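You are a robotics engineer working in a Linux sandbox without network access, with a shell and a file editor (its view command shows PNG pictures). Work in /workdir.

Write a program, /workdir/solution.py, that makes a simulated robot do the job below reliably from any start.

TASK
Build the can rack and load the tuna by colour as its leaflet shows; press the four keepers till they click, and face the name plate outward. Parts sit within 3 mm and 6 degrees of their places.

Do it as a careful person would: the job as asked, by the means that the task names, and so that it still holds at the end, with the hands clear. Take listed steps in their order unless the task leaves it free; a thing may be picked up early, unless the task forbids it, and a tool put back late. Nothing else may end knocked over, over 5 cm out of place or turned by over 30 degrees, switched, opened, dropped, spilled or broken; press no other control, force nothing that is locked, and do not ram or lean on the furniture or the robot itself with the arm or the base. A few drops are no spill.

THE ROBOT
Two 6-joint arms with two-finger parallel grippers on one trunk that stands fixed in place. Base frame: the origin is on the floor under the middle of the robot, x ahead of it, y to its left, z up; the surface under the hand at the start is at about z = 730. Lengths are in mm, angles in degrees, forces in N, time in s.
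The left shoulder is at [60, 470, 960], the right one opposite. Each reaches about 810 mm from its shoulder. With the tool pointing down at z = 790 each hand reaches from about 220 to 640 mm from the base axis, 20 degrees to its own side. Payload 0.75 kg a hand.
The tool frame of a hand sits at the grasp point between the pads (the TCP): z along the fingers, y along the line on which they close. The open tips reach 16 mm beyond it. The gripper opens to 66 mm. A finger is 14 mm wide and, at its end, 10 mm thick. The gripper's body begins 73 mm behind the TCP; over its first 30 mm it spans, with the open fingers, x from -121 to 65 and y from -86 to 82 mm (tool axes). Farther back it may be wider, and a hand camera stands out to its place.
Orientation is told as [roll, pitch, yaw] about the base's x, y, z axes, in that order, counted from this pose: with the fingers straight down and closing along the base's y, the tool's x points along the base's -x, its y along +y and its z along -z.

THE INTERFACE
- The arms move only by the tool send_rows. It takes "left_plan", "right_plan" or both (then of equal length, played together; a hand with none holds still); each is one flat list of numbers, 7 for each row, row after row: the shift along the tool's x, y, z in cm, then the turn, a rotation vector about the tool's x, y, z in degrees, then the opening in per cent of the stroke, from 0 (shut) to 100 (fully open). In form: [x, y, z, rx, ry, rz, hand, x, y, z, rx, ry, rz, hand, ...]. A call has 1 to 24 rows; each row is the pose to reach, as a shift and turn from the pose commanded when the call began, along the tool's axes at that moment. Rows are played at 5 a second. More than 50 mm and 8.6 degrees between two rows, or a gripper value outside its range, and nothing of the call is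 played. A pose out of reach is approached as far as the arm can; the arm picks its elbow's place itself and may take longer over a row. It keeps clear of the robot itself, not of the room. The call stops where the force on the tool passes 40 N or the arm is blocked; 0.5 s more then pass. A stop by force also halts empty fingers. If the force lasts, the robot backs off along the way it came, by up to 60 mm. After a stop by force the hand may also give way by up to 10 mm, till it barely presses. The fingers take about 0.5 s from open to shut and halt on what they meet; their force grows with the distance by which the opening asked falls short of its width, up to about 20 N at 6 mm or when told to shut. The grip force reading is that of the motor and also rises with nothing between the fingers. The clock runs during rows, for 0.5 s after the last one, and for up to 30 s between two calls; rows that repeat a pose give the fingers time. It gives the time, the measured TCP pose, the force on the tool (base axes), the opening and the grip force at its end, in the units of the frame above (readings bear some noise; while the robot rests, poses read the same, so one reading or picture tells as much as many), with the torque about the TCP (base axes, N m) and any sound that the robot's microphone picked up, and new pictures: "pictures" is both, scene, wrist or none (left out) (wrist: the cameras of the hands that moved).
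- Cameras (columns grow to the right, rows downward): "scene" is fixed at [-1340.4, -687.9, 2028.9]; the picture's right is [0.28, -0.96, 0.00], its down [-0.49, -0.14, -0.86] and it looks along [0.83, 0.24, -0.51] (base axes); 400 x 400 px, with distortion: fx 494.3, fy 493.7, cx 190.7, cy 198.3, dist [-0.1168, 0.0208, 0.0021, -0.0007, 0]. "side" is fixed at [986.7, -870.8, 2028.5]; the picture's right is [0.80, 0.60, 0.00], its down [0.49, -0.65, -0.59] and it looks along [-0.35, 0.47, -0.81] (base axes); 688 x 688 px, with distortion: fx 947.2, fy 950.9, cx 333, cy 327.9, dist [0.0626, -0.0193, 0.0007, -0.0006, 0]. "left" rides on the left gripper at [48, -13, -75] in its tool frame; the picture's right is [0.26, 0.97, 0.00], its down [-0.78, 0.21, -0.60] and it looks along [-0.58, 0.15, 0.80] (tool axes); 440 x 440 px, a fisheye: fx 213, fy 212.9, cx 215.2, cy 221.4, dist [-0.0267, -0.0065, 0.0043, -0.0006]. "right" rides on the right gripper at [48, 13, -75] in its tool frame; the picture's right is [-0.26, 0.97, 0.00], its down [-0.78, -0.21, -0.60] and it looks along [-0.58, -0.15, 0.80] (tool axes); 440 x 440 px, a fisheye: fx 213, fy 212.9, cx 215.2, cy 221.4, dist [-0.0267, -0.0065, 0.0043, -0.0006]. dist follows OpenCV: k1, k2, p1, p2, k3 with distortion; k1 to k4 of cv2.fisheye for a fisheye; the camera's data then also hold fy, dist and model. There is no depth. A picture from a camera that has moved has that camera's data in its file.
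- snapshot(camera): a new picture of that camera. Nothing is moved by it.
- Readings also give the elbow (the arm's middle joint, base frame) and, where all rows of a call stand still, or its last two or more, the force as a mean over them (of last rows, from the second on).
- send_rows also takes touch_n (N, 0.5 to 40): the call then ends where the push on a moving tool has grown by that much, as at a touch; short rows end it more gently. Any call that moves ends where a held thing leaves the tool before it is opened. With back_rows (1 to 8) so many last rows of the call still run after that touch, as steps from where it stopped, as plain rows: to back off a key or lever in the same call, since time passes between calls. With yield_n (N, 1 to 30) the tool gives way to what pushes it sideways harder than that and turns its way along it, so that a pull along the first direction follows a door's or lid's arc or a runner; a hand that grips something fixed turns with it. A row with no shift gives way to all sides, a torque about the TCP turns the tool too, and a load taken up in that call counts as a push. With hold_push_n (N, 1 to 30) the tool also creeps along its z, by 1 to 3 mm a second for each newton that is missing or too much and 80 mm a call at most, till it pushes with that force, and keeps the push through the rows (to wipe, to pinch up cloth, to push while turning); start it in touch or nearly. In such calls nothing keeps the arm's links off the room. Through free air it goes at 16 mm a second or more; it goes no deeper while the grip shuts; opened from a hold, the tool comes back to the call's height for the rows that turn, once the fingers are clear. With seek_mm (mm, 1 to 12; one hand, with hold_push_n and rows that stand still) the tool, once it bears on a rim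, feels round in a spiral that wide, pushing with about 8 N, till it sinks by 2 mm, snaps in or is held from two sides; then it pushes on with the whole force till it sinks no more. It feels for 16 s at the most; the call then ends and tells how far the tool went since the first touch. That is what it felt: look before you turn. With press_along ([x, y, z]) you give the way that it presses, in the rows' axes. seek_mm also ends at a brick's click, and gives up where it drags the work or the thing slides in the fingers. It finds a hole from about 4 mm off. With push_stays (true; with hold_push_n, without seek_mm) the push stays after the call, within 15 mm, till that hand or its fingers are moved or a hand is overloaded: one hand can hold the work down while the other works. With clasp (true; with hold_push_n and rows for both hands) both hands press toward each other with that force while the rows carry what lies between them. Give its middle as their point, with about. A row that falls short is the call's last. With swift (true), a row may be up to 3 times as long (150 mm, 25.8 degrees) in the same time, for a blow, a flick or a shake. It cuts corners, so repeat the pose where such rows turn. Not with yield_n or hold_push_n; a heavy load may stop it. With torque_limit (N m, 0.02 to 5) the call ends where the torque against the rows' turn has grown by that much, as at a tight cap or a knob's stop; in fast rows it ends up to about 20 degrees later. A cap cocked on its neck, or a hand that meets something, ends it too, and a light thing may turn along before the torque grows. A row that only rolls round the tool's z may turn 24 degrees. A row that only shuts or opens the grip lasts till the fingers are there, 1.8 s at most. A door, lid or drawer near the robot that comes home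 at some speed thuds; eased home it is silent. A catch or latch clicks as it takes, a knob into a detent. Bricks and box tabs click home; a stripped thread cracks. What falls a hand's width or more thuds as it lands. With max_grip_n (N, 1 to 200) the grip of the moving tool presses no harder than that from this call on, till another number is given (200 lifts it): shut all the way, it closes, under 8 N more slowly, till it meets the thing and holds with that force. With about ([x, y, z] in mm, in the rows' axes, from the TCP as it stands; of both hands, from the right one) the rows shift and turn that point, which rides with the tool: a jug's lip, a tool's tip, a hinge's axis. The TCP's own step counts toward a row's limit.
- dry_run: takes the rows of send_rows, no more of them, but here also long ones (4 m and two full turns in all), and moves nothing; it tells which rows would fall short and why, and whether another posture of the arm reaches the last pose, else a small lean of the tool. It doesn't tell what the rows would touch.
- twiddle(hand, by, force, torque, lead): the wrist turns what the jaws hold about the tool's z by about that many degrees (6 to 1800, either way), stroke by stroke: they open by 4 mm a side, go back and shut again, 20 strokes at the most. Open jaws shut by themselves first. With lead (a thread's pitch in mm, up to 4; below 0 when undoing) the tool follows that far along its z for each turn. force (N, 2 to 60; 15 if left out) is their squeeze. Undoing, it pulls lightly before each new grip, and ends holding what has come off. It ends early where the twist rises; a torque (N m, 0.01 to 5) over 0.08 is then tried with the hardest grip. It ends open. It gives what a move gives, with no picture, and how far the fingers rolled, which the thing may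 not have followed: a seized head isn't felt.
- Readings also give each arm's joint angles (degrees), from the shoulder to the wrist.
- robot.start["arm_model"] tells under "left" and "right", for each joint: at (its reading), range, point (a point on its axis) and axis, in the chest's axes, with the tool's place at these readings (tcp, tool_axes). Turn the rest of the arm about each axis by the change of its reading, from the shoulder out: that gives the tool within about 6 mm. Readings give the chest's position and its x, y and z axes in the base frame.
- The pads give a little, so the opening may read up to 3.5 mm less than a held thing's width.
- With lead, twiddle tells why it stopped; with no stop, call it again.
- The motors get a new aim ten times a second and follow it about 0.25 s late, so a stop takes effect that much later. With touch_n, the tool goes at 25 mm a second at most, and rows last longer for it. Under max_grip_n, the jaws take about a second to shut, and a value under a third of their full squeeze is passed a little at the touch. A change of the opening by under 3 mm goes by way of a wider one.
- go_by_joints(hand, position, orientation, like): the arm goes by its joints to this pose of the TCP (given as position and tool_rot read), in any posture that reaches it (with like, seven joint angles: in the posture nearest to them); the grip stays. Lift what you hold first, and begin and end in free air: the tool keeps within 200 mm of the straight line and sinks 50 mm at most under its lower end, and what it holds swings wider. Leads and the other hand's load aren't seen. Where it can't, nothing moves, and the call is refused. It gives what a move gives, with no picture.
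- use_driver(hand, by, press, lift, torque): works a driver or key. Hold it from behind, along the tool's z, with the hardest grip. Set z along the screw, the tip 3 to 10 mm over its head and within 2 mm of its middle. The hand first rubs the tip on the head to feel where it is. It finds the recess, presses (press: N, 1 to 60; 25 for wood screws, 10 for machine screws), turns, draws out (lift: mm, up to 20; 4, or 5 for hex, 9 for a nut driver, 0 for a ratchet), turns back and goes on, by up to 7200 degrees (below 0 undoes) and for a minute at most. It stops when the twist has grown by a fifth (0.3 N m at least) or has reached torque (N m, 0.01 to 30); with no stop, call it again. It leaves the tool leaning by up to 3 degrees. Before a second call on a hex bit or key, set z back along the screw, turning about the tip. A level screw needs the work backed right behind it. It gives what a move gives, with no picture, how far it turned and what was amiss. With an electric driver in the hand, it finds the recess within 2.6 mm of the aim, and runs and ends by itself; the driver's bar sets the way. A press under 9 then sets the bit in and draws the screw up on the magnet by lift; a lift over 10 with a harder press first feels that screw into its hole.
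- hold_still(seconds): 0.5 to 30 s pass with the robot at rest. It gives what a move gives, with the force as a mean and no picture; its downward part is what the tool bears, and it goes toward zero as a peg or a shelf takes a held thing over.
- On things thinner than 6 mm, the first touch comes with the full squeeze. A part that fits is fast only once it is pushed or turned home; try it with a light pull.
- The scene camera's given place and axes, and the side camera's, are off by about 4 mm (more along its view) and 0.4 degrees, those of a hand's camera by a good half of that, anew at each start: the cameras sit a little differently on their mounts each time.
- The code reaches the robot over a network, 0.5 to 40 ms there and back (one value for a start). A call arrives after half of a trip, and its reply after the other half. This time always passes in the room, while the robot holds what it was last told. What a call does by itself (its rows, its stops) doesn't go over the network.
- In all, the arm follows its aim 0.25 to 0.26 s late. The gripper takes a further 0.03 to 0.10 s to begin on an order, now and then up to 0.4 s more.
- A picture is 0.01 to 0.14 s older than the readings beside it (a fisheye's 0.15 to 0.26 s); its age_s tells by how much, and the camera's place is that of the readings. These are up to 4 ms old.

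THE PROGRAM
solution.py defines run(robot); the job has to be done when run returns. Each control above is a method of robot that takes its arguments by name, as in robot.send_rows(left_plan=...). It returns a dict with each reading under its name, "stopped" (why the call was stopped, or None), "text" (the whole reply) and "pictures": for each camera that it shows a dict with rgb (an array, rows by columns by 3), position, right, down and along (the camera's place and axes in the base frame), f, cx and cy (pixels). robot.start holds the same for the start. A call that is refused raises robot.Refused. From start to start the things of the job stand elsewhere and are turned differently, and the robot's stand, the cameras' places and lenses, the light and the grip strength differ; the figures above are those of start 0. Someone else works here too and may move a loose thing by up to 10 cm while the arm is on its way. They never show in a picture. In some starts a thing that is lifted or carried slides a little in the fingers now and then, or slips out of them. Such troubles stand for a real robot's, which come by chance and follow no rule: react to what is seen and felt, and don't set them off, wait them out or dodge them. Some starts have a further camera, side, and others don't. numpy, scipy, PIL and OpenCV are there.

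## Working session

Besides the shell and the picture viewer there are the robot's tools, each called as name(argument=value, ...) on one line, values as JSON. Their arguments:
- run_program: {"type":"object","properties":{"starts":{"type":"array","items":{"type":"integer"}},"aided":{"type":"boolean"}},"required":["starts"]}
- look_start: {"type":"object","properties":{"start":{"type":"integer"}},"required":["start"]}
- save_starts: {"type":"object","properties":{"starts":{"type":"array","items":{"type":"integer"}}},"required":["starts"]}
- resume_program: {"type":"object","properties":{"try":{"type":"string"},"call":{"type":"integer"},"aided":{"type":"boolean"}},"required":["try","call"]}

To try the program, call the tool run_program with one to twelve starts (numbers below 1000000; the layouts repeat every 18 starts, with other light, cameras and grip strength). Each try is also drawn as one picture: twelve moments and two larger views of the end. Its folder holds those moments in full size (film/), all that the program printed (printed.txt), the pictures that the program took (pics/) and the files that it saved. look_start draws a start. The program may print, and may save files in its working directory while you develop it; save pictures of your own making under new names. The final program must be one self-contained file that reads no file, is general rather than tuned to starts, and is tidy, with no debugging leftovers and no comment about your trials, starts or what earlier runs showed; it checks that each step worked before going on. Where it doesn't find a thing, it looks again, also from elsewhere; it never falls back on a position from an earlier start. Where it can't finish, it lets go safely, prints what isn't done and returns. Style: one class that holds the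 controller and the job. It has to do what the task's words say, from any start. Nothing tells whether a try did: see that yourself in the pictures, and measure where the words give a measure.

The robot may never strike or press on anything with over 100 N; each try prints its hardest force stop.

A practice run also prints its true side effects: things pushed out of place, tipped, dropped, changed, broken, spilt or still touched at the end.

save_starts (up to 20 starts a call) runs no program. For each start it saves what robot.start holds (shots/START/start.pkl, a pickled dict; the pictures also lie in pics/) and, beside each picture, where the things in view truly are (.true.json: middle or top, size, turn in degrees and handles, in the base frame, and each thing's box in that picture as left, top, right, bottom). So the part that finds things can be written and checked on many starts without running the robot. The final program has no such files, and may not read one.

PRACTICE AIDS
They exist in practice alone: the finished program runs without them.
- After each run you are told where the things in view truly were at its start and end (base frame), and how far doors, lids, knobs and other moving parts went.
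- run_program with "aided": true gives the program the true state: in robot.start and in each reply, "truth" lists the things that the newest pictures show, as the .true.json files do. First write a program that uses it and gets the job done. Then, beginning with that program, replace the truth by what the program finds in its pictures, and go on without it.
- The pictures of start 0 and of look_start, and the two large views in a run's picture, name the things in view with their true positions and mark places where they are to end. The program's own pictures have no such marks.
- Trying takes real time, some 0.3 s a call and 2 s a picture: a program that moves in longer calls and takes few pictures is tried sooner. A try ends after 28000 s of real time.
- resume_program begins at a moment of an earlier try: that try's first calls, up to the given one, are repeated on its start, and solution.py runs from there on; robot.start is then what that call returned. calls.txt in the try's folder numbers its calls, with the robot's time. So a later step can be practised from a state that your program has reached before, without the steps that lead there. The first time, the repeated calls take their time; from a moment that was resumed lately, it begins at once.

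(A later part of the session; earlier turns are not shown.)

```bash
cd /workdir; cat src/j1_belief.py src/j2_drive.py
```

```text
# ---------------------------------------------------------------- the job

JOINT_ERROR = (0.7, 0.7, 0.9, 2.0, 1.5, 1.3)  # one sigma of what the joints' readings hide
WOBBLE = np.repeat([0.7, 0.18], 3)  # of what is left at the tool, which changes with the posture
FIT_ERROR = np.repeat([0.2, 0.15], 3)
PASS = 3.5  # the least that it costs to pass a part from hand to hand
SLACKS = ((0.4, 0.6), (3, 6), (7, 20))
TOUR = [((-110, 0), 35, 0), ((-60, -280), 10, 0), ((-120, -430), 15, 0), ((100, -420), 15, 0), ((100, -210), 15, 0),
        ((100, 270), 15, 0), ((-80, 280), 10, 0)]  # spots of the mat, with the tilt and heading of the look
ROUND = [((x, y), tilt, heading) for tilt, heading in ((25, -40), (10, 0), (30, 40)) for y in (0, -240, -460, 240, 440) for x in (-100, 100)]


class Job:
    """Keeps one Kalman filter of the arms' hidden errors and the parts' poses, drives the arms, builds the rack.

    Arms and parts are bodies: each has a pose `local` to its `parent` and a `slot` in the covariance.
    """

    def __init__(self, robot):
        self.robot = robot
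        self.random = np.random.default_rng(0)
        self.cov = np.zeros((0, 0))
        self.kinds = {kind.name: kind for kind in (plinth_kind(), side_kind(), rod_kind(), can_kind(), keeper_kind(), plate_kind())}
        self.parts = []
        self.fixtures = [Record(shape=furniture(), parent=None, local=np.eye(4))]
        self.plinth = self.mat = None
        self.unexplored = np.zeros((0, 4))  # balls beside the mat, in its frame, where no picture has shown free space
        self.places = leaflet()
        self.clicks = 0
        self.arms = [self.take_arm(name) for name in ('left', 'right')]

    # ------------------------------------------------------------ what is believed

    def allot(self, sigma):
        n = len(self.cov)
        self.cov = np.pad(self.cov, (0, 6))
        self.cov[n:, n:] = np.diag(np.square(sigma))
        return slice(n, n + 6)

    def take_arm(self, name):
        start = self.robot.start
        arm = new_arm(start, name)
        vars(arm).update(slot=self.allot(WOBBLE), joint_slot=self.allot(JOINT_ERROR), local=np.eye(4), offsets=np.zeros(6),
                         q=angles(arm, tool_pose(start, name)), way=np.zeros(6), trim=np.zeros(6), aim=None, in_step=False, readings=start[name + '_joint angles'],
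                         side=1 if name == 'left' else -1, grip=OPEN, width=start[name + '_width'], load=None,
                         mount=stated_mount(start, name), balance=np.ones(3, np.float32))
        self.calibrate(arm, start['pictures'][name])
        return arm

    def calibrate(self, arm, picture):
        """Correct the camera's place on the hand by where it sees the open fingers."""
        at = inv(arm.mount)
        root = spread(np.eye(4), (2.5, 2.5, 3.5), 0.2, at[:3, 3])
        fit = fit_shape(new_view(picture), finger_outline(arm.width, arm.side), at, root @ root.T)
        arm.calibrated = fit.share > 0.75
        if arm.calibrated:
            arm.mount = inv(fit.at)

    def hand_at(self, arm, q):
        """Where the tool truly is when the joints read q."""
        return chain(arm, q + arm.offsets)[0] @ arm.local

    def joints(self, arm, tool):
        return angles(arm, tool @ inv(arm.local)) - arm.offsets

    def where(self, body):
        if body is None:
            return np.eye(4)
        return self.hand_at(body, body.q) if body in self.arms else self.where(body.parent) @ body.local

    def sway(self, body, point):
        """The step of the body at this point for each unit of the filter's state."""
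        if body is None:
            return np.zeros((6, len(self.cov)))
        at = self.where(body)
        steps = self.sway(None if body in self.arms else body.parent, point)
        steps[:, body.slot] = spread(at, 1, 1, point)
        if body in self.arms:
            steps[:, body.joint_slot] = spread(pose(at[:3, 3]), 1, 1, point) @ jacobian(body, body.q + body.offsets)
        return steps

    def believe(self, part, parent, at, shift, angle, frame=None):
        """Begin anew with a part: it is at `at`, give or take so much along and about the frame's axes."""
        local = inv(self.where(parent)) @ at
        part.parent, part.local = parent, pose(local[:3, 3], turn(turn_vector(local)))
        self.cov[part.slot] = self.cov[:, part.slot] = 0
        self.loosen(part, shift, angle, frame)

    def loosen(self, part, shift, angle, frame=None):
        root = spread(np.eye(4) if frame is None else inv(self.where(part)) @ frame, shift, angle, np.zeros(3))
        self.cov[part.slot, part.slot] += root @ root.T

    def add_part(self, kind, at, shift, angle):
        part = Record(slot=self.allot(np.zeros(6)), kind=kind, shape=kind.tracked, colour=None, place=None, share=0.0, misses=0, failures=0, tried=[], inspected=False, lost=False, handled=False, home=None)
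        self.believe(part, None, at, shift, angle, pose(at[:3, 3]))
        self.parts.append(part)
        return part

    def things(self, *skipped):
        """Shape and pose of all that is known to stand or lie about."""
        return [(body.shape, self.where(body)) for body in self.fixtures + self.parts if body not in skipped and body.parent not in self.arms]

    def picture(self, arm):
        reply = self.robot.snapshot(camera=arm.name)
        self.listen(reply)
        view = new_view(reply['pictures'][arm.name])
        hide_fingers(view, arm.mount, arm.width)
        if self.mat:
            spots = apply(inv(self.camera(arm)) @ self.where(self.mat), self.mat.kind.spots)
            rows, cols = cells(view, project(view, spots))
            rgb = view.rgb[rows, cols][view.free[rows, cols] & ~hidden(spots, self.screens(arm, self.mat))] + 1
            if len(rgb) > 40:
                greener = rgb[np.argsort(rgb[:, 1] / rgb[:, 0])][int(0.5 * len(rgb)):int(0.85 * len(rgb))]
                arm.balance = MAT_RGB / np.median(greener, axis=0)
        view.arm, view.rgb = arm, view.rgb * arm.balance
        if self.mat:
            self.unexplored = self.unexplored[~bare(view, apply(inv(self.camera(arm)), self.clutter()[:-1, :3]))]
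        return view

    def clutter(self):
        """Balls where other people's things may stand."""
        return np.vstack([moved(self.where(self.mat), self.unexplored), np.zeros(4)])

    def camera(self, arm):
        return self.where(arm) @ arm.mount

    def screens(self, arm, part):
        """What may hide the part from this arm's camera, in the camera's frame."""
        other, back = self.other(arm), inv(self.camera(arm))
        things = self.things(part) + [(hand_shape(round(other.width)), self.where(other))]
        things += [(hand.load.shape, self.where(hand.load)) for hand in self.arms if hand.load not in (None, part)]
        return [(shape, back @ at) for shape, at in things]

    def other(self, arm):
        return self.arms[arm is self.arms[0]]

    def match(self, view, part):
        """Fit the part where it is expected."""
        camera, at = self.camera(view.arm), self.where(part)
        slope = np.kron(np.eye(2), camera[:3, :3].T) @ (self.sway(part, at[:3, 3]) - self.sway(view.arm, at[:3, 3]))
        expected, at = slope @ self.cov @ slope.T + np.diag(FIT_ERROR ** 2), inv(camera) @ at
        fit = fit_shape(view, part.shape, at, expected, self.screens(view.arm, part))
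        vars(fit).update(step=gap(fit.at, at), slope=slope, expected=expected, state=self.cov)
        if part.kind.grasps and np.linalg.norm(fit.step[:3]) > 15 and self.taken(part.kind, camera @ fit.at, part):
            fit.merit = 0.0
        return fit

    def observe(self, view, part, slacks=((0, 0),)):
        """Find the part and learn from that. None: it is out of view; False: it isn't there.

        While its fit is poor, each of the slacks (mm, degrees) is tried by which it may have slid, in the fingers or where it lies.
        """
        before, fits = self.cov, []
        for shift, angle in slacks:
            self.cov = before.copy()
            if part.parent in self.arms:
                grip = self.where(part.parent) @ pose(PAD)
                self.loosen(part, np.multiply(shift, (1, 0.2, 1)), np.multiply(angle, (0.2, 1, 0.2)), grip)
            else:
                self.loosen(part, np.multiply(shift, (1, 1, 0.5)), np.multiply(angle, (0.3, 0.3, 0.4)), pose(self.where(part)[:3, 3]))
            fits.append(self.match(view, part))
            fits[-1].merit -= 0.07 * (len(fits) - 1) + (fits[-1].seen < part.kind.least)
            if fits[0].seen < part.kind.least or fits[-1].merit > part.kind.sure + 0.1:
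                break
        fit = max(fits, key=lambda fit: fit.merit)
        if fit.merit < part.kind.match:
            self.cov = fits[0].state
            return None if fits[0].seen < part.kind.least else False
        gain = fit.state @ fit.slope.T @ np.linalg.inv(fit.expected)
        step, cov = gain @ fit.step, fit.state - gain @ (fit.expected - fit.cov) @ gain.T
        self.cov, part.share = (cov + cov.T) / 2, fit.share
        for body in self.arms + self.parts:
            body.local = body.local @ pose(step[body.slot][:3], turn(step[body.slot][3:]))
        for arm in self.arms:
            arm.offsets = arm.offsets + step[arm.joint_slot]
        return True

    # ------------------------------------------------------------ driving the arms

    def listen(self, reply):
        """Count the clicks; after a pop, any of the keepers may have come loose."""
        for line in reply['text'].splitlines():
            if line.startswith('heard'):
                self.clicks += 'snap' in line or 'click' in line
                for place in self.places if 'pop' in line else ():
                    place.unlatched = place.name == 'keeper'

    def read(self, reply):
        """Take in a call's readings; a hand that has moved has a new wobble. False if a part was dropped."""
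        self.listen(reply)
        for arm in self.arms:
            q = angles(arm, tool_pose(reply, arm.name))
            moved_by = np.abs(q - arm.q).max()
            if moved_by > 0.3:
                kept = 0.9 * np.exp(-moved_by / 40)
                arm.local = nudged(np.eye(4), kept * gap(arm.local, np.eye(4)))
                self.cov[arm.slot] *= kept
                self.cov[:, arm.slot] *= kept
                self.cov[arm.slot, arm.slot] += np.diag(WOBBLE ** 2) * (1 - kept ** 2)
            arm.q, arm.width, arm.readings = q, reply[arm.name + '_width'], reply[arm.name + '_joint angles']
        emptied = [arm for arm in self.arms if arm.load and arm.grip == 0 and arm.width < 0.4 * arm.load.width]
        for arm in emptied:
            self.lose(arm)
        return not emptied

    def aim_for(self, arm, q, push):
        """What to command so that the joints read q while the tool pushes with this force."""
        sag, play = lag(arm, q)
        tool = chain(arm, q)[0]
        if arm.load:
            sag = sag + give(arm, q, -arm.load.kind.weight * Z, apply(tool @ arm.load.local, arm.load.kind.centre))
        return chain(arm, q - sag + arm.way * play + arm.trim + give(arm, q, push, apply(tool, PAD)))[0]

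    def synchronise(self, arm):
        """Rows count from the pose last commanded, which is unknown at the start and after a stop."""
        arm.way = np.zeros(6)
        aim = self.aim_for(arm, arm.q, 0 * Z)
        told = Rotation.from_matrix(aim[:3, :3] @ DOWN).as_euler('xyz', degrees=True)
        with contextlib.suppress(self.robot.Refused):
            reply = self.robot.go_by_joints(hand=arm.name, position=aim[:3, 3].tolist(), orientation=told.tolist(),
                                            like=list(arm.readings))
            arm.in_step = not reply['stopped']
            self.read(reply)
        arm.aim = aim if arm.in_step else chain(arm, arm.q)[0]

    def play(self, arm, aims):
        """Send tool poses as rows, long steps in parts. False if a call was stopped, fell short or dropped a part."""
        aims = [aim for a, b in zip([arm.aim, *aims], aims) for aim in between(a, b, 48, 8.3)]
        for first in range(0, len(aims), 24):
            batch = aims[first:first + 24]
            steps, arm.aim = [inv(arm.aim) @ aim for aim in batch], batch[-1]
            rows = [float(x) for step in steps for x in (*step[:3, 3] / 10, *turn_vector(step), 100 * arm.grip / OPEN)]
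            reply = self.robot.send_rows(**{arm.name + '_plan': rows})
            halted = reply['stopped'] or 'out of reach' in reply['text']
            arm.in_step = arm.in_step and not halted
            if not self.read(reply) or halted:
                return False
        return True

    def drive(self, arm, path, pushes=None):
        """Go through these readings of the joints, allowing for sag and friction. Free moves trim that allowance."""
        if not arm.in_step:
            self.synchronise(arm)
        if not all(usable(q) for q in path) or np.abs(np.diff([arm.q, *path], axis=0)).max() > 40:
            return False
        before = now = arm.q
        aims = []
        for q, push in zip(path, np.zeros((len(path), 3)) if pushes is None else pushes):
            moving = np.abs(q - now) > 0.04
            arm.way, now = np.where(moving, np.sign(q - now), arm.way), np.where(moving, q, now)
            aims.append(self.aim_for(arm, q, push))
        if not self.play(arm, aims + aims[-1:]):
            return False
        if pushes is not None:
            return True
        if np.abs(path[-1] - arm.q).max() > 4:
            arm.in_step = False
            return False
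        followed = (arm.q - before) * arm.way > 0.1
        arm.trim += followed * np.clip(path[-1] - arm.q, -0.5, 0.5) * (0.15, 0.25, 0.25, 0.1, 0.1, 0.1)
        return True

    def glide(self, arm, tool, speed=12.0):
        """Take the tool to this pose on a straight line, by `speed` mm a row."""
        return self.drive(arm, [self.joints(arm, stop) for stop in between(self.where(arm), tool, speed, speed / 3)])

    def set_grip(self, arm, width):
        arm.grip = min(width, OPEN)
        if not arm.in_step:
            self.synchronise(arm)
        self.play(arm, [arm.aim] * 2)

    def balls(self, arm, q, width):
        """Balls that fill the hand and the forearm."""
        tool, origins, _ = chain(arm, q + arm.offsets)
        forearm = np.column_stack([origins[2] + np.outer(np.arange(6) / 5, origins[4] - origins[2]), np.full(6, 42)])
        return np.vstack([moved(tool @ arm.local, hand_balls(round(width))), forearm])

    def laden_balls(self, arm, q):
        balls = self.balls(arm, q, arm.width)
        return np.vstack([balls, moved(self.hand_at(arm, q) @ arm.load.local, arm.load.kind.balls)]) if arm.load else balls

    def roomy(self, arm, tool):
        """Whether the arm reaches this pose with room to spare round the hand and its load."""
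        q = self.joints(arm, tool)
        return strain(q, 3.0) < np.inf and room(self.laden_balls(arm, q), self.things()) > 10

    def route(self, arm, goal):
        """Corners of a free way through joint space, or None. It keeps high above the mat if it can."""
        things, other = self.things(), np.vstack([self.laden_balls(self.other(arm), self.other(arm).q), self.clutter()])
        up = np.array([0, -1, 0.3, 0, 0, 0])

        def spaces(q):
            balls = self.laden_balls(arm, q)
            return np.array([room(balls, things), 0.6 * apart(balls, other), min(balls[:, 2] - balls[:, 3]) - TABLE - 75])

        def free(corners, heeded):
            if any(strain(q, 3.0) == np.inf for q in corners[1:-1]):
                return False
            path = paced(arm, corners, 18)
            gone = 14.0 * np.arange(len(path))[:, None]
            needed = np.minimum(22, np.minimum(ends[0] + 0.15 * gone, ends[1] + 0.15 * gone[::-1]) - 3)
            return all((spaces(path[k]) > needed[k])[:heeded].all() for k in self.random.permutation(len(path)))

        def retreats(q):
            stops = [self.joints(arm, self.hand_at(arm, q) @ pose(-back * Z)) for back in (50, 100)]
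            return [[]] + [[stop] for stop in stops + [q + by * up for by in (6, 12, 20, 32)] if np.abs(stop - q).max() < 45]

        ends = spaces(arm.q), spaces(goal)
        vias = [a + b for a, b in itertools.product(retreats(arm.q), retreats(goal))]
        vias += [[(arm.q + goal) / 2 + by * up] for by in (6, 12, 20, 32)]
        vias.sort(key=lambda via: len(paced(arm, [arm.q, *via, goal], 31)))
        vias += [[q + 15 * up + self.random.normal(size=6) * (12, 10, 15, 15, 15, 15) for q in (arm.q, goal)] for _ in range(60)]
        ways = [[arm.q, *via, goal] for via in vias]
        return next((way for heeded, count in ((3, 40), (2, None)) for way in ways[:count] if free(way, heeded)), None)

    def travel(self, arm, tool, park_other=True):
        """Take the tool to this pose through free air."""
        goal, other = self.joints(arm, tool), self.other(arm)
        if not usable(goal):
            return False
        if park_other and apart(self.laden_balls(arm, goal), self.laden_balls(other, other.q)) < 90:
            self.park(other)
        corners = self.route(arm, goal)
        if corners is None and park_other and self.park(other):
            corners = self.route(arm, goal)
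        return corners is not None and self.drive(arm, paced(arm, corners, 31))

    def park(self, arm):
        tool = pose((400, 400 * arm.side, 1010), DOWN)
        return np.abs(self.joints(arm, tool) - arm.q).max() < 5 or self.travel(arm, tool, False)

    def settle(self, arm, tool, within, there=False):
        """Go to the pose, unless nearly `there`, and again while the fingertips rest farther than this from it."""
        for attempt in range(3):
            if (attempt or there) and np.linalg.norm(apply(self.where(arm), PAD) - apply(tool, PAD)) < within:
                break
            if not self.glide(arm, tool):
                return False
        return True
```

```bash
cd /workdir; cat src/j3_find.py src/j4_plan.py
```

```text
    # ------------------------------------------------------------ finding the parts

    def viewpoint(self, arm, target, distance, sight):
        """Cost and tool pose for a look at the target, as nearly along `sight` as the arm allows."""
        options = []
        for tilt, heading, roll in itertools.product(range(0, 61, 10), range(-80, 81, 20), range(-180, 180, 30)):
            axes = turn(Z * heading) @ turn(-Y * tilt) @ DOWN
            off = np.degrees(np.arccos(min(1, axes[:, 2] @ sight)))
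            if off < 45 and (tilt or not heading):
                tool = pose(target - distance * axes[:, 2], axes @ turn(Z * roll) @ turn(Y * 12)) @ pose(-arm.mount[:3, 3])
                q = self.joints(arm, tool)
                options.append((off + 10 * strain(q) + 0.06 * np.abs(q - arm.q).max(), q, tool))
        things, clutter = self.things(), self.clutter()
        for cost, q, tool in sorted(options, key=lambda option: option[0]):
            if cost < np.inf and room(balls := self.balls(arm, q, OPEN), things) > 25 and apart(balls, clutter) > 15:
                return cost, tool
        return np.inf, None

    def look_at(self, target, distance, tilt=20, heading=0, arms=None):
        """A view of the target by the empty hand that gets there best, or None."""
        sight = turn(Z * heading) @ turn(-Y * tilt) @ -Z
        options = [(*self.viewpoint(arm, target, distance, sight), arm) for arm in arms or self.arms if not arm.load]
        for cost, tool, arm in sorted(options, key=lambda option: option[0] - 0.02 * option[2].side * target[1]):
            arm.grip = OPEN
            if tool is not None and self.travel(arm, tool):
                return self.picture(arm)
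        return None

    def floor(self, places, anywhere=True):
        """The height of the ground at these places; nan where no part is looked for, on the mat or anywhere near it."""
        if self.mat is None:
            return np.full(len(places), TABLE + MAT)
        places = np.column_stack([places[:, :2], np.full(len(places), TABLE)])
        on_mat = apply(inv(self.where(self.mat)), places)[:, :2]
        x, y = (np.abs(on_mat) - self.mat.shape.corners[-1, :2]).T
        beside = anywhere & (x < np.where(on_mat[:, 0] < 0, 30, 90)) & (y < 170)
        heights = np.where(np.maximum(x, y) < 0, TABLE + MAT, np.where(beside, TABLE, np.nan))
        if self.plinth in self.parts:
            inside = np.abs(apply(inv(self.where(self.plinth)), places)[:, :2]) < self.plinth.shape.corners[-1, :2]
            heights[inside.all(axis=1)] += 20 if anywhere else np.nan
        return heights

    def taken(self, kind, at, itself=None):
        """Whether a part there would lie inside one that is known."""
        others = [part for part in self.parts if part not in (self.mat, itself) and not part.lost]
        things, middle = [(part.shape, self.where(part)) for part in others], apply(at, kind.shape.middle)
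        things += [(stand.shape, self.where(stand)) for stand in self.fixtures if stand.parent in others and stand.parent.kind is not kind]
        twins = [apply(self.where(part), kind.shape.middle) for part in others if part.kind is kind]
        return (room(moved(at, kind.balls), things) < -5 or room(np.array([[*middle, 0]]), things) < 1
                or any(np.linalg.norm(twin - middle) < 20 for twin in twins))

    def candidates(self, view, kind, way, doubt):
        """Fits, best first, of parts of this kind that the view shows whole: 'standing', 'lying' any way or 'tumbled'."""
        camera, screens, fits = self.camera(view.arm), self.screens(view.arm, None), []
        root = np.kron(np.eye(2), camera[:3, :3].T) * np.r_[4, 4, doubt[0], doubt[1], doubt[1], 150 / kind.shape.radius]
        if kind.shape.look == 'dark':
            view = masked(view, [(self.mat.kind.rim, inv(camera) @ self.where(self.mat))])
        unknown = masked(view, [(part.shape, inv(camera) @ self.where(part)) for part in self.parts if part.kind.grasps and not part.lost])
        floor, tumbled = functools.partial(self.floor, anywhere=way != 'standing'), way == 'tumbled'
        for rest in {'standing': kind.rests[:1], 'lying': kind.rests, 'tumbled': kind.rests[bool(kind.stand):]}[way]:
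            for rough, twin in itertools.product(sweep(unknown, kind.shape, rest, camera, floor, 2 * kind.count + 8, tumbled), kind.twins):
                rough, at = rough @ twin, inv(camera) @ rough @ twin
                if self.taken(kind, rough) or in_view(view, kind.shape, at, screens) < 0.55:
                    continue
                stand = [(kind.stand, at)] if kind.stand and rest is kind.rests[0] else []
                fit = fit_shape(view, kind.shape, at, root @ root.T, screens + stand)
                if fit.seen < kind.least or fit.paint < kind.paint or fit.weakest < 0.3 or (kind.name == 'rod' and not fit.whole):
                    continue
                fit.colour = label_colour(view, kind, fit.at, screens + stand) if kind.colours else None
                fit.at, fit.stands = camera @ fit.at, bool(stand)
                if not tumbled:
                    fit.at = pose((*fit.at[:2, 3], rough[2, 3]), turn(Z * yaw_of(fit.at[:3, :3] @ rough[:3, :3].T)) @ rough[:3, :3])
                if fit.merit > kind.sure + 0.07 * tumbled + 0.2 * (fit.colour == 'white') and (fit.colour or not kind.colours):
                    fits.append(fit)
        return sorted(fits, key=lambda fit: -fit.merit - 0.3 * fit.weakest)

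    def discover(self, view, kind, way):
        """Add the parts of this kind that the view shows and that are not known yet."""
        found, doubt = [], (10, 7) if way == 'tumbled' else kind.doubt
        for fit in self.candidates(view, kind, 'lying' if way == 'standing' and not kind.stand else way, doubt):
            if not self.taken(kind, fit.at) and len(found) < kind.count:
                part = self.add_part(kind, fit.at, (8, 8, doubt[0]), (doubt[1], doubt[1], 4))
                part.colour = fit.colour
                if fit.stands:
                    self.fixtures.append(Record(shape=kind.stand, parent=part, local=np.eye(4)))
                if self.observe(view, part):
                    found.append(part)
                else:
                    self.forget(part)
        return found + self.discover(view, kind, way) if found and self.lacking([kind.name]) else found

    def forget(self, part):
        self.parts = [other for other in self.parts if other is not part]
        self.fixtures = [fixture for fixture in self.fixtures if fixture.parent is not part]

    def recognise(self, view):
        """Learn from all known things in the view; a loose part that is missed twice running is forgotten."""
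        for part in list(self.parts):
            seen = self.observe(view, part) if part.parent not in self.arms else None
            at = inv(self.camera(view.arm)) @ self.where(part)
            plain = seen is False and in_view(view, part.shape, at, self.screens(view.arm, part)) > 0.8 and np.linalg.norm(at[:3, 3]) < 340
            part.misses = 0 if seen else part.misses + plain
            if part.misses >= 2 and not (part.place or part.lost or part.parent in self.arms) and part not in (self.plinth, self.mat):
                self.forget(part)

    def find_plinth(self, near):
        """Look for the plinth round this place; what stands on it is believed to go with it. The view that shows it, or None."""
        kind, known = self.kinds['plinth'], self.parts
        for x, y in ((0, 0), (-60, 0), (60, 0), (0, -120), (0, 120), (0, -240), (0, 240), (-120, 0)):
            view = self.look_at(np.array([near[0] + x, near[1] + y, TABLE + MAT]), 300, 10)
            self.parts = [part for part in known if not self.plinth or self.plinth not in (part, part.parent)]
            fits = self.candidates(view, kind, 'lying', (10, 3)) if view else []
            self.parts = known
            if fits:
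                self.plinth = self.plinth or self.add_part(kind, fits[0].at, 0, 0)
                self.believe(self.plinth, None, fits[0].at, (15, 15, 0.5), (0.15, 0.15, 4), pose(fits[0].at[:3, 3]))
                if self.observe(view, self.plinth):
                    return view
        return None

    def lay_mat(self, view):
        """The mat lies across the table, somewhere under the plinth."""
        self.mat = self.add_part(mat_kind(), pose((*self.where(self.plinth)[:2, 3], TABLE + MAT)), (35, 20, 0.5), (0.1, 0.1, 1.5))
        self.fixtures.append(Record(shape=surroundings(), parent=self.mat, local=np.eye(4)))
        self.observe(view, self.mat)
        spots = np.mgrid[-200:300:20, -600:-200:20, 23:124:20, 14:15].reshape(4, -1).T
        self.unexplored = spots[(spots[:, 0] > 190) | (spots[:, 1] < -430)]

    def lacking(self, names):
        return [self.kinds[name] for name in names if sum(part.kind.name == name for part in self.parts) < self.kinds[name].count]

    def look_over(self, spot, tilt, heading, kinds, way):
        """Look at a spot of the mat for parts of these kinds."""
        view = self.look_at(apply(self.where(self.mat), (*spot, 0)), 280, tilt, heading)
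        if view:
            self.recognise(view)
            for kind in kinds:
                self.discover(view, kind, way)

    def inspect(self, part):
        """Find a loose part anew from close by, however it lies now; failing that, look round its place."""
        kind, target = part.kind, apply(self.where(part), part.shape.middle)
        looks = [(110 + 1.4 * kind.shape.radius, 30, 0), (280, 10, 0)] + [(280, 30, -50), (280, 30, 50), (380, 10, 0)] * part.lost
        self.leave_stand(part)
        for number, (distance, tilt, heading) in enumerate(looks):
            view = self.look_at(target, distance, tilt, heading)
            if view:
                self.forget(part)
                self.recognise(view)
                found = self.discover(view, kind, 'lying')
                found = found or self.discover(view, kind, 'tumbled') if part.lost and part.handled and number < 4 else found
                found = [new for new in found if kind.name != 'can' or new.colour == part.colour]
                for new in sorted(found, key=lambda new: np.linalg.norm(apply(self.where(new), kind.shape.middle) - target))[:1]:
                    if part.lost or np.linalg.norm(apply(self.where(new), kind.shape.middle) - target) < 25:
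                        vars(new).update(tried=part.tried, handled=part.handled, inspected=not (part.lost and number),
                                         failures=part.failures + (number and not part.lost))
                        return
        self.forget(part)

    def leave_stand(self, part):
        for fixture in self.fixtures:
            if fixture.parent is part:
                fixture.parent, fixture.local = self.mat, inv(self.where(self.mat)) @ self.where(part)

    def check(self, arm, part, *marks):
        """Take a picture and learn from it, first where the marks are. Whether the part was seen."""
        view = self.picture(arm)
        for mark in marks:
            self.loosen(mark, (0.15, 0.15, 0), 0.1 if mark.place else (0, 0, 0.03))
            mark.misses = (mark.misses + 1) * (self.observe(view, mark) is False)
        return self.observe(view, part, SLACKS)

    # ------------------------------------------------------------ choosing grasps

    def stations(self, arm, part, at, grasps, skews, lenience=0.0):
        """For each grasp, the cheapest way for the arm to hold the part at `at`, or in a pose like it."""
        kind, things, grips = part.kind, self.things(part), np.array([grasp.tool for grasp in grasps])[:, None]
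        exact = at @ kind.symmetries @ grips
        outward = unit(np.cross(Z, np.einsum('...ji,...j', exact[..., :3, :3], exact[..., :3, 3] - arm.shoulder)))
        slants = turns(outward[:, :, None] * skews[:, :1] + skews[:, 1:3] @ (X, Z))
        slants[..., :3, 3] = -0.12 * np.abs(skews[:, 1:2]) * Z
        tools = exact[:, :, None] @ pose(PAD) @ slants @ pose(-PAD)
        if setting := skews is kind.setting:
            tools[..., :3, 3] += at[:3, 3] - footing(kind, tools @ np.linalg.inv(grips)[:, None])
        tools[..., 2, 3] += skews[:, 3]
        qs = self.joints(arm, np.stack([tools, tools @ pose(-45 * Z), pose(kind.lift * Z) @ tools], axis=-3))
        costs = strain(qs, lenience + np.array([0, 2, 2])).max(axis=-1) + 0.002 * np.abs(qs[..., 0, :] - arm.q).max(axis=-1)
        costs += skews[:, 4] + 1 + tools[..., 2, 2]
        costs[(tools[..., 2, 2] > -0.15) | (np.ptp(qs, axis=-2).max(axis=-1) > 40)] = np.inf
        costs += [grasp.cost + twist(kind, grasp.tool, tool) for grasp, tool in zip(grasps, tools)]
        found = []
        for grasp, tool, q, cost in sorted(zip(grasps, tools, qs, costs), key=lambda entry: entry[3].min()):
            best = Record(cost=min([option.cost for option in found], default=np.inf) + 9, grasp=None)
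            for k in zip(*np.unravel_index(np.argsort(cost, axis=None)[:600 if setting else 60], cost.shape)):
                if cost[k] + 1.2 >= best.cost:
                    break
                play, space, balls = self.fit_hand(arm, q[k], grasp.width, things)
                spare = play - 0.2 * np.linalg.norm(skews[k[1], :3])
                if space > 0.5 - lenience / 2 and spare > 2:
                    total = cost[k] + 4 / (max(space, 0) + 1) + 6 / spare + max(0, 8 - apart(balls, self.clutter())) / 2
                    if total < best.cost:
                        best = Record(cost=total, arm=arm, part=part, grasp=grasp, symmetry=kind.symmetries[k[0]], play=play,
                                      tool=inv(at) @ tool[k], drop=skews[k[1], 3])
            found += [best] if best.grasp else []
        return found

    def fit_hand(self, arm, stops, width, things):
        """How much wider than the width the hand can be opened at these postures; the room that is left; the hand's balls."""
        balls = self.balls(arm, stops[0], width + 6)
        if (space := room(balls, things, 12)) < -1:
            return 6, space, balls
        for play in np.minimum((22, 15, 10, 6), OPEN - width):
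            balls = np.vstack([self.balls(arm, stop, width + play) for stop in (*stops, stops[:2].mean(axis=0))])
            if (space := room(balls, things, 12)) > 3:
                break
        return play, space, balls

    def meeting(self, kind, giver, given, taken, things):
        """The cheapest way to pass a part from the giver's grasp to the other hand's in the air; or None."""
        taker, grips = self.other(giver), kind.symmetries @ taken.tool
        lines = (given.tool - grips)[:, :3] @ (0, 0, -200, 1) * giver.side
        wide = np.linalg.norm(lines, axis=1)
        if wide.max() < 220:
            return None
        level = turns(unit(np.cross(lines, Y)) * np.degrees(np.arccos(unit(lines)[:, 1:2].clip(-1, 1))))
        ats = turns(np.outer(range(0, 360, 30), Y))[:, None] @ level
        ats[..., :3, 3] = (min(self.where(self.plinth)[0, 3] - 70, 470), 0, 950) - (ats @ grips @ (*PAD, 1))[..., :3]
        costs, qs = np.where(wide < 220, np.inf, (400 - wide) / 150), []
        for arm, tools, grasp in ((giver, ats @ given.tool, given), (taker, ats @ grips, taken)):
            near, far = self.joints(arm, np.array([tools, tools @ pose(-55 * Z)]))
            costs = costs + (strain(near) + strain(far)) / 2 + twist(kind, grasp.tool, tools)
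            costs[np.abs(near - far).max(axis=-1) > 35] = np.inf
            qs.append(near)
        costs += 0.002 * np.abs(qs[0] - giver.q).max(axis=-1)
        held, best = moved(given.tool, np.vstack([hand_balls(round(given.width + play)) for play in (0, 12)])), Record(cost=np.inf)
        taking = np.vstack([moved(pose(-back * Z), hand_balls(round(taken.width + play))) for back, play in ((0, 0), (0, 16), (20, 16))])
        for n in np.argsort(costs.min(axis=0)):
            k = costs[:, n].argmin(), n
            if costs[k] + 2.4 >= best.cost:
                break
            space = apart(held, moved(grips[n], taking))
            cost = costs[k] + 2 + 12 / (space + 1) + 3 * max(0, 6 - space) if space > 4 else np.inf
            if cost < best.cost:
                balls = [self.balls(giver, qs[0][k], OPEN), self.balls(taker, qs[1][k], OPEN), moved(ats[k], kind.balls)]
                if room(np.vstack(balls), things) > 20:
                    best = Record(cost=cost, arm=taker, grasp=taken, symmetry=kind.symmetries[n], play=16, tool=grips[n], at=ats[k])
        return best if best.cost < np.inf else None

    def as_held(self, part):
        return Record(number=-1, tool=inv(part.local), width=part.width, cost=0.0)

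    def plan(self, parts, place):
        """A chain of steps that takes one of the parts to the place: the hold, passes, the setting down. Or None."""
        return self.cheapest(parts, self.goal(place), 0.0) or self.cheapest(parts, self.goal(place), 3.0)

    def cheapest(self, parts, goal, lenience):
        part, kind = parts[0], parts[0].kind
        ends = [end for arm in self.arms for end in self.stations(arm, part, goal, kind.grasps, kind.setting, lenience)]
        if part.parent in self.arms:
            starts = [Record(cost=0.0, arm=part.parent, part=part, grasp=self.as_held(part))]
            for end in self.stations(part.parent, part, goal, [starts[0].grasp], kind.setting, 3.0):
                end.cost += 4 * part.refused - 2
                ends.append(end)
        else:
            stood = [fixture.parent for fixture in self.fixtures]
            starts = [start for part in parts for arm in self.arms for start in
                      self.stations(arm, part, self.where(part), kind.grasps, kind.taking if part in stood else LOOSE, lenience)]
            for start in starts:
                tried = start.part.tried.count((start.arm.name, start.grasp.number))
                start.cost += 3 * (tried + start.part.failures + 1 - start.part.share)
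        return self.search(part, starts, ends) if starts and ends else None

    def search(self, part, starts, ends):
        """Best-first search for the cheapest chain from a start to an end. A pass is worked out when its turn comes."""
        kind, things, order = part.kind, self.things(), itertools.count()
        endings, reached, queue = {(end.arm.name, id(end.grasp)): end for end in ends}, set(), []

        def enqueue(chain, arm, grasp, pending):
            ending = endings.get((arm.name, id(grasp)), Record(cost=np.inf))
            hope = min(ending.cost, *(end.cost + PASS * (1 + (end.arm is arm)) for end in ends))
            heapq.heappush(queue, (sum(step.cost for step in chain) + PASS * pending + hope, next(order), chain, arm, grasp, pending))

        for start in starts:
            enqueue([start], start.arm, start.grasp, False)
        while queue:
            _, _, chain, arm, grasp, pending = heapq.heappop(queue)
            key = arm and (arm.name, id(grasp))
            if key is None:
                return chain
            if key in reached:
                continue
            if pending:
                step = self.meeting(kind, chain[-1].arm, chain[-1].grasp, grasp, things)
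                if step:
                    step.cost += grasp.cost + 3 * part.tried.count((arm.name, grasp.number))
                    enqueue([*chain, step], arm, grasp, False)
                continue
            reached.add(key)
            if key in endings:
                whole = [*chain, endings[key]]
                heapq.heappush(queue, (sum(step.cost for step in whole), next(order), whole, None, None, False))
            for taken in kind.grasps:
                enqueue(chain, self.other(arm), taken, True)
        return None
```

```bash
cd /workdir; cat src/j5_skills.py src/j6_job.py
```

```text
    # ------------------------------------------------------------ handling the parts

    def goal(self, place):
        """Where a place is; one that rests on another goes with that one's part."""
        if place.base and place.base.part:
            return self.where(place.base.part) @ inv(place.base.local) @ place.local
        return self.where(self.plinth) @ place.local

    def grab(self, part, step):
        """Bring the hand to the part, correcting by sight, and shut it. Whether it holds the part."""
        arm, grasp, first, giver = step.arm, step.grasp, self.where(part), part.parent
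        offered = giver in self.arms

        def tool(back):
            return unrolled(part.kind, self.where(part), first) @ step.tool @ pose(-back * Z)

        def sighted(needed):
            seen = self.check(arm, part)
            return part.parent is giver and (offered or (seen if needed else seen is not False))

        near = next(back for back in range(4, 200, 4) if room(moved(tool(back), hand_balls(0)[:66]), [(part.shape, first)]) > 5)
        arm.grip = min(grasp.width + step.play, OPEN)
        if self.travel(arm, tool(max(45, near + 10)), not offered):
            stages = [near] * (near < 32) + [0]
            if (all(sighted(True) and self.settle(arm, tool(back), step.play / 5) for back in stages)
                    and sighted(False) and self.settle(arm, tool(0), min(step.play / 4, 2.5), True)):
                if grasp.dip and not offered:
                    self.drive(arm, [self.joints(arm, tool(-grasp.dip))], [0 * Z])
                at = unrolled(part.kind, self.where(part), first) @ step.symmetry
                self.set_grip(arm, 0)
                if abs(arm.width + 0.7 - grasp.width) < min(3.5, 0.6 * grasp.width):
                    self.take_up(arm, part, grasp, at)
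                    return True
                self.set_grip(arm, max(arm.width, grasp.width) + step.play)
            self.back_off(arm, 45)
        part.tried.append((arm.name, grasp.number))
        return False

    def take_up(self, arm, part, grasp, at):
        """From now on the part, which was at `at` before the fingers shut, rides with this hand."""
        hand = self.where(arm)
        self.leave_stand(part)
        self.believe(part, arm, hand @ squared(inv(hand) @ at, grasp.tool), (1.5, 0.4, 1.5), (1, 2, 1), hand @ pose(PAD))
        arm.load, part.width, part.handled, part.lost, part.refused = part, grasp.width, True, False, 0

    def back_off(self, arm, distance):
        """Draw the hand back along its fingers, or as far as the arm allows."""
        return any(self.glide(arm, self.where(arm) @ pose(-share * distance * Z), 15) for share in (1, 0.7, 0.4))

    def holds(self, arm, *marks):
        """Whether the hand still holds its part; a picture tells how."""
        if arm.load:
            self.check(arm, arm.load, *marks)
        return arm.load is not None

    def lose(self, arm):
        """The hand's part has slipped out; it is to be looked for below."""
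        part, arm.load = arm.load, None
        below = pose((*apply(self.where(part), part.shape.middle)[:2], TABLE + MAT), yaw=yaw_of(self.where(part)))
        self.believe(part, None, below @ part.kind.rests[-1], 20, 20)
        part.lost, part.tried = True, []

    def pick(self, step):
        arm, part = step.arm, step.part
        if self.grab(part, step):
            part.home = inv(self.where(self.mat)) @ self.where(part)
            self.glide(arm, shifted(self.where(arm), part.kind.lift * Z), 8)
            self.holds(arm)
        else:
            part.lost, part.failures = True, part.failures + 1

    def hand_over(self, part, step):
        """Pass the part to the other hand in the air."""
        giver, taker, width = part.parent, step.arm, part.width
        offer = step.at @ inv(part.local)
        if apart(self.laden_balls(giver, self.joints(giver, offer)), self.laden_balls(taker, taker.q)) < 60:
            self.park(taker)
        if self.travel(giver, offer, False) and self.holds(giver) and self.grab(part, step):
            giver.load = None
            self.set_grip(giver, width + 12)
            self.back_off(giver, 60)
            self.park(giver)
            self.holds(taker)
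        elif giver.load:
            part.failures += 0.5
            self.park(taker)

    def put(self, part, place, step):
        """Carry the part over its place, line it up by sight and seat it. Whether it sits."""
        arm, kind, first = part.parent, part.kind, part.local
        marks = [self.plinth] + [other.part for other in self.places if other.part and other.name in ('side', 'rod')]

        def tool(by):
            return self.goal(place) @ by @ step.tool @ first @ inv(unrolled(kind, part.local, first))

        def lined_up(by):
            for _ in range(3):
                if not (self.glide(arm, tool(by)) and self.holds(arm, *marks)):
                    return False
                if np.linalg.norm(apply(self.where(arm), PAD) - apply(tool(by), PAD)) < 2.5:
                    break
            return True

        def hovering():
            hover = tool(pose(kind.lift * Z))
            return self.travel(arm, self.peek(arm, place, hover) if place.name == 'side' else hover) and self.holds(arm, *marks)

        if not hovering() or (self.plinth.misses and not (self.check_plinth(arm) and hovering())):
            return False
        ways, drift = [seating(kind, attempt) for attempt in range(8)], 0.0
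        ways = [way for way in ways if all(strain(self.joints(arm, tool(by)), 4.0) < np.inf for by in way)]
        for attempt, (*way, home) in enumerate(ways[:4]):
            clicks = self.clicks
            if not lined_up(way[0]):
                break
            self.seat(arm, [tool(by) for by in (*way, shifted(home, -drift * Y))], kind.push)
            for push in (16, 28) if place.name == 'keeper' else ():
                if arm.load and self.clicks == clicks and self.height(part, place) < 7.5:
                    self.seat(arm, [tool(home)], push)
            if not self.holds(arm, *marks):
                break
            aside = kind.rolls * footing(kind, inv(self.goal(place)) @ self.where(part))[1]
            drift += 0.6 * np.clip(aside, -3, 3)
            sunk = self.height(part, place) < min(3 + step.drop + 1.5 * attempt, 8) and abs(aside) < 1.1 + 0.25 * attempt
            if self.clicks > clicks or (sunk and place.name != 'keeper'):
                place.unlatched = False
                self.let_go(arm, step.play, 5.0 * (place.name == 'keeper'))
                return True
        if arm.load:
            self.glide(arm, shifted(self.where(arm), (kind.entry + 10) * Z), 8)
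        return False

    def peek(self, arm, place, hover):
        """Straight over its groove a side hides the plinth's edge. A tool pose beside that one which leaves it in view."""
        outward = np.sign(place.local[1, 3]) * self.where(self.plinth)[:3, 1]
        eye = (apply(hover, arm.mount[:3, 3]) - self.goal(place)[:3, 3]) @ outward
        peeks = (shifted(hover, by * outward) for by in (np.clip(12 - eye, 0, 30), -45))
        return next((tool for tool in peeks if self.roomy(arm, tool)), hover)

    def check_plinth(self, arm):
        """Clear the view and see whether the plinth is where it was; if not, look for it."""
        self.park(arm)
        middle = self.where(self.plinth)[:3, 3]
        view = self.look_at(middle, 280, 10)
        return (view and self.observe(view, self.plinth) and self.plinth.share > 0.55) or self.find_plinth(middle) is not None

    def seat(self, arm, tools, push):
        """Go slowly through the tool poses and end by pushing down with this force."""
        stops = [stop for a, b in zip([self.where(arm), *tools], tools) for stop in between(a, b, 1.5, 1.0)]
        ramp = np.linspace(0, 1, int(push / 3) + 3)[1:]
        pushes = np.outer(np.r_[np.zeros(len(stops)), ramp], -push * Z)
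        return self.drive(arm, [self.joints(arm, stop) for stop in stops + stops[-1:] * len(ramp)], pushes)

    def offset(self, part, place):
        return misfit(part.kind, inv(self.goal(place)) @ self.where(part))

    def height(self, part, place):
        """How far the part's highest end stands above where it belongs."""
        return apply(inv(self.goal(place)) @ self.where(part), np.outer((1, -1), part.kind.ends))[:, 2].max()

    def let_go(self, arm, play, push=0.0):
        """Ease the hand's push to this force, open it and draw it back."""
        part, arm.load = arm.load, None
        self.drive(arm, [arm.q], [-push * Z])
        self.believe(part, self.plinth, self.where(part), 1.5, 1.5)
        self.set_grip(arm, part.width + min(play, 12))
        self.back_off(arm, 55)

    def set_down(self, part):
        """Put a held part back where it was, or else on a free spot of the mat."""
        arm, kind, things, mat = part.parent, part.kind, self.things(), self.where(self.mat)
        rests = [*kind.rests[::-1], pose(axes=self.where(part)[:3, :3])]
        rests = [shifted(rest, -apply(rest, kind.shape.corners)[:, 2].min() * Z) for rest in rests]
        spots = sorted(self.mat.kind.spots[::3], key=lambda spot: np.linalg.norm(apply(mat, spot) - self.where(part)[:3, 3]))
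        ats = (mat @ pose(spot, yaw=yaw) @ rest for spot in spots for yaw in range(0, 360, 45) for rest in rests)
        clear = (at for at in ats if room(moved(shifted(at, 20 * Z), kind.balls), things) > 19)
        for at in itertools.islice(itertools.chain([mat @ part.home], clear), 400):
            for step in self.stations(arm, part, at, [self.as_held(part)], kind.taking, 3.0):
                way = [at @ by for by in seating(kind, 0)] if at[2, 2] > 0.99 else [at]
                if self.travel(arm, shifted(at, (kind.lift + 5) * Z) @ step.tool) and self.seat(arm, [stop @ step.tool for stop in way], 1.0):
                    self.let_go(arm, step.play)
                    self.believe(part, None, self.where(part), 3, 3)
                if not arm.load:
                    return

    def sits(self, part, place, leeway=0.0):
        shift, angle = self.offset(part, place)
        return (np.abs(shift) < (3.5, 1.9 + leeway if place.name == 'can' else 2.8, 3.5)).all() and np.linalg.norm(angle) < 5

    def judge(self, arm, part, place):
        """Count the place as filled if the part is seen to sit in it, or was heard to latch."""
        latched = place.name == 'keeper'
        seen = self.check(arm, part, self.plinth)
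        for tilt, heading in ((25, 0), (25, 45), (25, -45)):
            if latched or (seen and self.sits(part, place)):
                break
            view = self.look_at(self.goal(place)[:3, 3], 230, tilt, heading)
            if view:
                self.observe(view, self.plinth)
                seen = self.observe(view, part, SLACKS)
        if latched:
            self.believe(part, self.plinth, self.goal(place), 0.7, 1.0)
        if latched or (seen and self.sits(part, place)):
            part.place, place.part = place, part
        else:
            part.place, place.part, part.lost, part.failures = None, None, not seen, part.failures + 1

    def press(self, place):
        """Push a keeper home with the shut fingertips; one that is home already stays silent."""
        part = place.part
        steps = [step for arm in self.arms for step in self.stations(arm, part, self.goal(place), part.kind.presses, skews(), 3.0)]
        for step in sorted(steps, key=lambda step: step.cost)[:3]:
            arm, clicks = step.arm, self.clicks
            arm.grip = 0

            def tool(height):
                return self.goal(place) @ pose(height * Z) @ step.tool

            if self.travel(arm, tool(40)):
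                self.check(arm, place.base.part, self.plinth, part)
                pressed = self.settle(arm, tool(7), 1.5) and self.seat(arm, [tool(0)], 18)
                borne = np.linalg.norm(self.where(arm)[:3, 3] - tool(0)[:3, 3]) < 9
                self.back_off(arm, 45)
                if self.clicks > clicks or (pressed and borne):
                    place.unlatched = False
                    return

    # ------------------------------------------------------------ the job

    def survey(self):
        """Find the plinth, the mat and the parts on and beside it."""
        view = self.find_plinth((530, -30))
        if view is None:
            return False
        self.lay_mat(view)
        standing = ['rod', 'side', 'plate', 'can']
        for number, look in enumerate(TOUR + ROUND[:10]):
            if number < len(TOUR) or self.lacking(standing):
                self.look_over(*look, self.lacking(standing) + [self.kinds['keeper']], 'standing')
        return True

    def loose(self, place):
        """The parts that could fill the place; if one of them is in a hand, only that."""
        parts = [part for part in self.parts if part.kind.name == place.name and place.colour in (None, part.colour)]
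        return [part for part in parts if part.parent in self.arms] or [part for part in parts if not part.place and part.failures < 9]

    def fetch(self, place, parts):
        """Pick up the part that gets to the place best, or first take a closer look at one."""
        lost, astray = [part for part in parts if part.lost], [part for part in parts if part.handled]
        steps = None if lost else astray and self.plan(astray, place) or self.plan(parts, place)
        if steps is None:
            part = min(lost or parts, key=lambda part: part.failures)
            part.failures += 3 * (not lost)
            self.inspect(part)
        elif place.name == 'keeper' and not steps[0].part.inspected:
            self.inspect(steps[0].part)
        else:
            self.pick(steps[0])

    def deliver(self, place, part):
        """Take a held part one stage nearer to its place; where that keeps failing, it is set down for a new start."""
        arm, failures, steps = part.parent, part.failures, self.plan([part], place)
        if steps and len(steps) > 2:
            self.hand_over(part, steps[1])
        elif steps and self.put(part, place, steps[1]):
            self.judge(arm, part, place)
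        else:
            part.failures, part.refused = part.failures + 1, part.refused + 1
        if arm.load and (steps is None or part.failures // 4 > failures // 4):
            self.set_down(part)

    def fill(self, place):
        """Bring a fitting part to the place, stage by stage, from however things stand."""
        looks = ((look, way) for tour in (TOUR, ROUND) for way in ('lying', 'tumbled') for look in tour)
        for _ in range(30):
            while not (place.part or self.loose(place)) and (search := next(looks, None)):
                self.look_over(*search[0], [self.kinds[place.name]], search[1])
            parts = self.loose(place)
            if place.part or not parts:
                break
            if parts[0].parent in self.arms:
                self.deliver(place, parts[0])
            else:
                self.fetch(place, parts)
        if all(other.part for other in self.places if other.name == place.name):
            for phantom in [part for part in self.parts if part.kind.name == place.name and not part.place]:
                self.forget(phantom)
        for keeper in self.places:
            if keeper.part and keeper.unlatched:
                self.press(keeper)
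        return place.part is not None

    def review(self):
        """Look at the rack from both sides; a part that was seen amiss and never in its place is counted as not done."""
        verdicts = {place.number: [] for place in self.places}
        for y in (-60, 60):
            view = self.look_at(apply(self.where(self.plinth), (-20, y, 60)), 260, 25)
            for place in self.places if view and self.observe(view, self.plinth) else ():
                if place.name in ('can', 'plate'):
                    seen = self.observe(view, place.part, SLACKS)
                    verdicts[place.number] += [] if seen is None else [seen and self.sits(place.part, place, 0.5)]
        for place in self.places:
            if verdicts[place.number] and not any(verdicts[place.number]):
                self.judge(view.arm, place.part, place)
        return all(place.part for place in self.places)

    def work(self):
        if self.survey():
            for _ in range(3):
                if not all(self.fill(place) for place in self.places) or self.review():
                    break

    def finish(self):
        """Empty the hands, take them away and tell what is not done."""
        for arm in self.arms:
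            if arm.load:
                self.set_down(arm.load)
            self.park(arm)
        undone = [f"{place.colour or ''} {place.name} at {place.local[:2, 3].round().tolist()}".strip()
                  for place in self.places if place.unlatched or not place.part]
        print('Not done: ' + ', '.join(undone) if undone else 'The rack is built and loaded.')


def run(robot):
    job = Job(robot)
    try:
        job.work()
    except robot.Refused as refusal:
        print('A call was refused:', refusal)
    job.finish()
```

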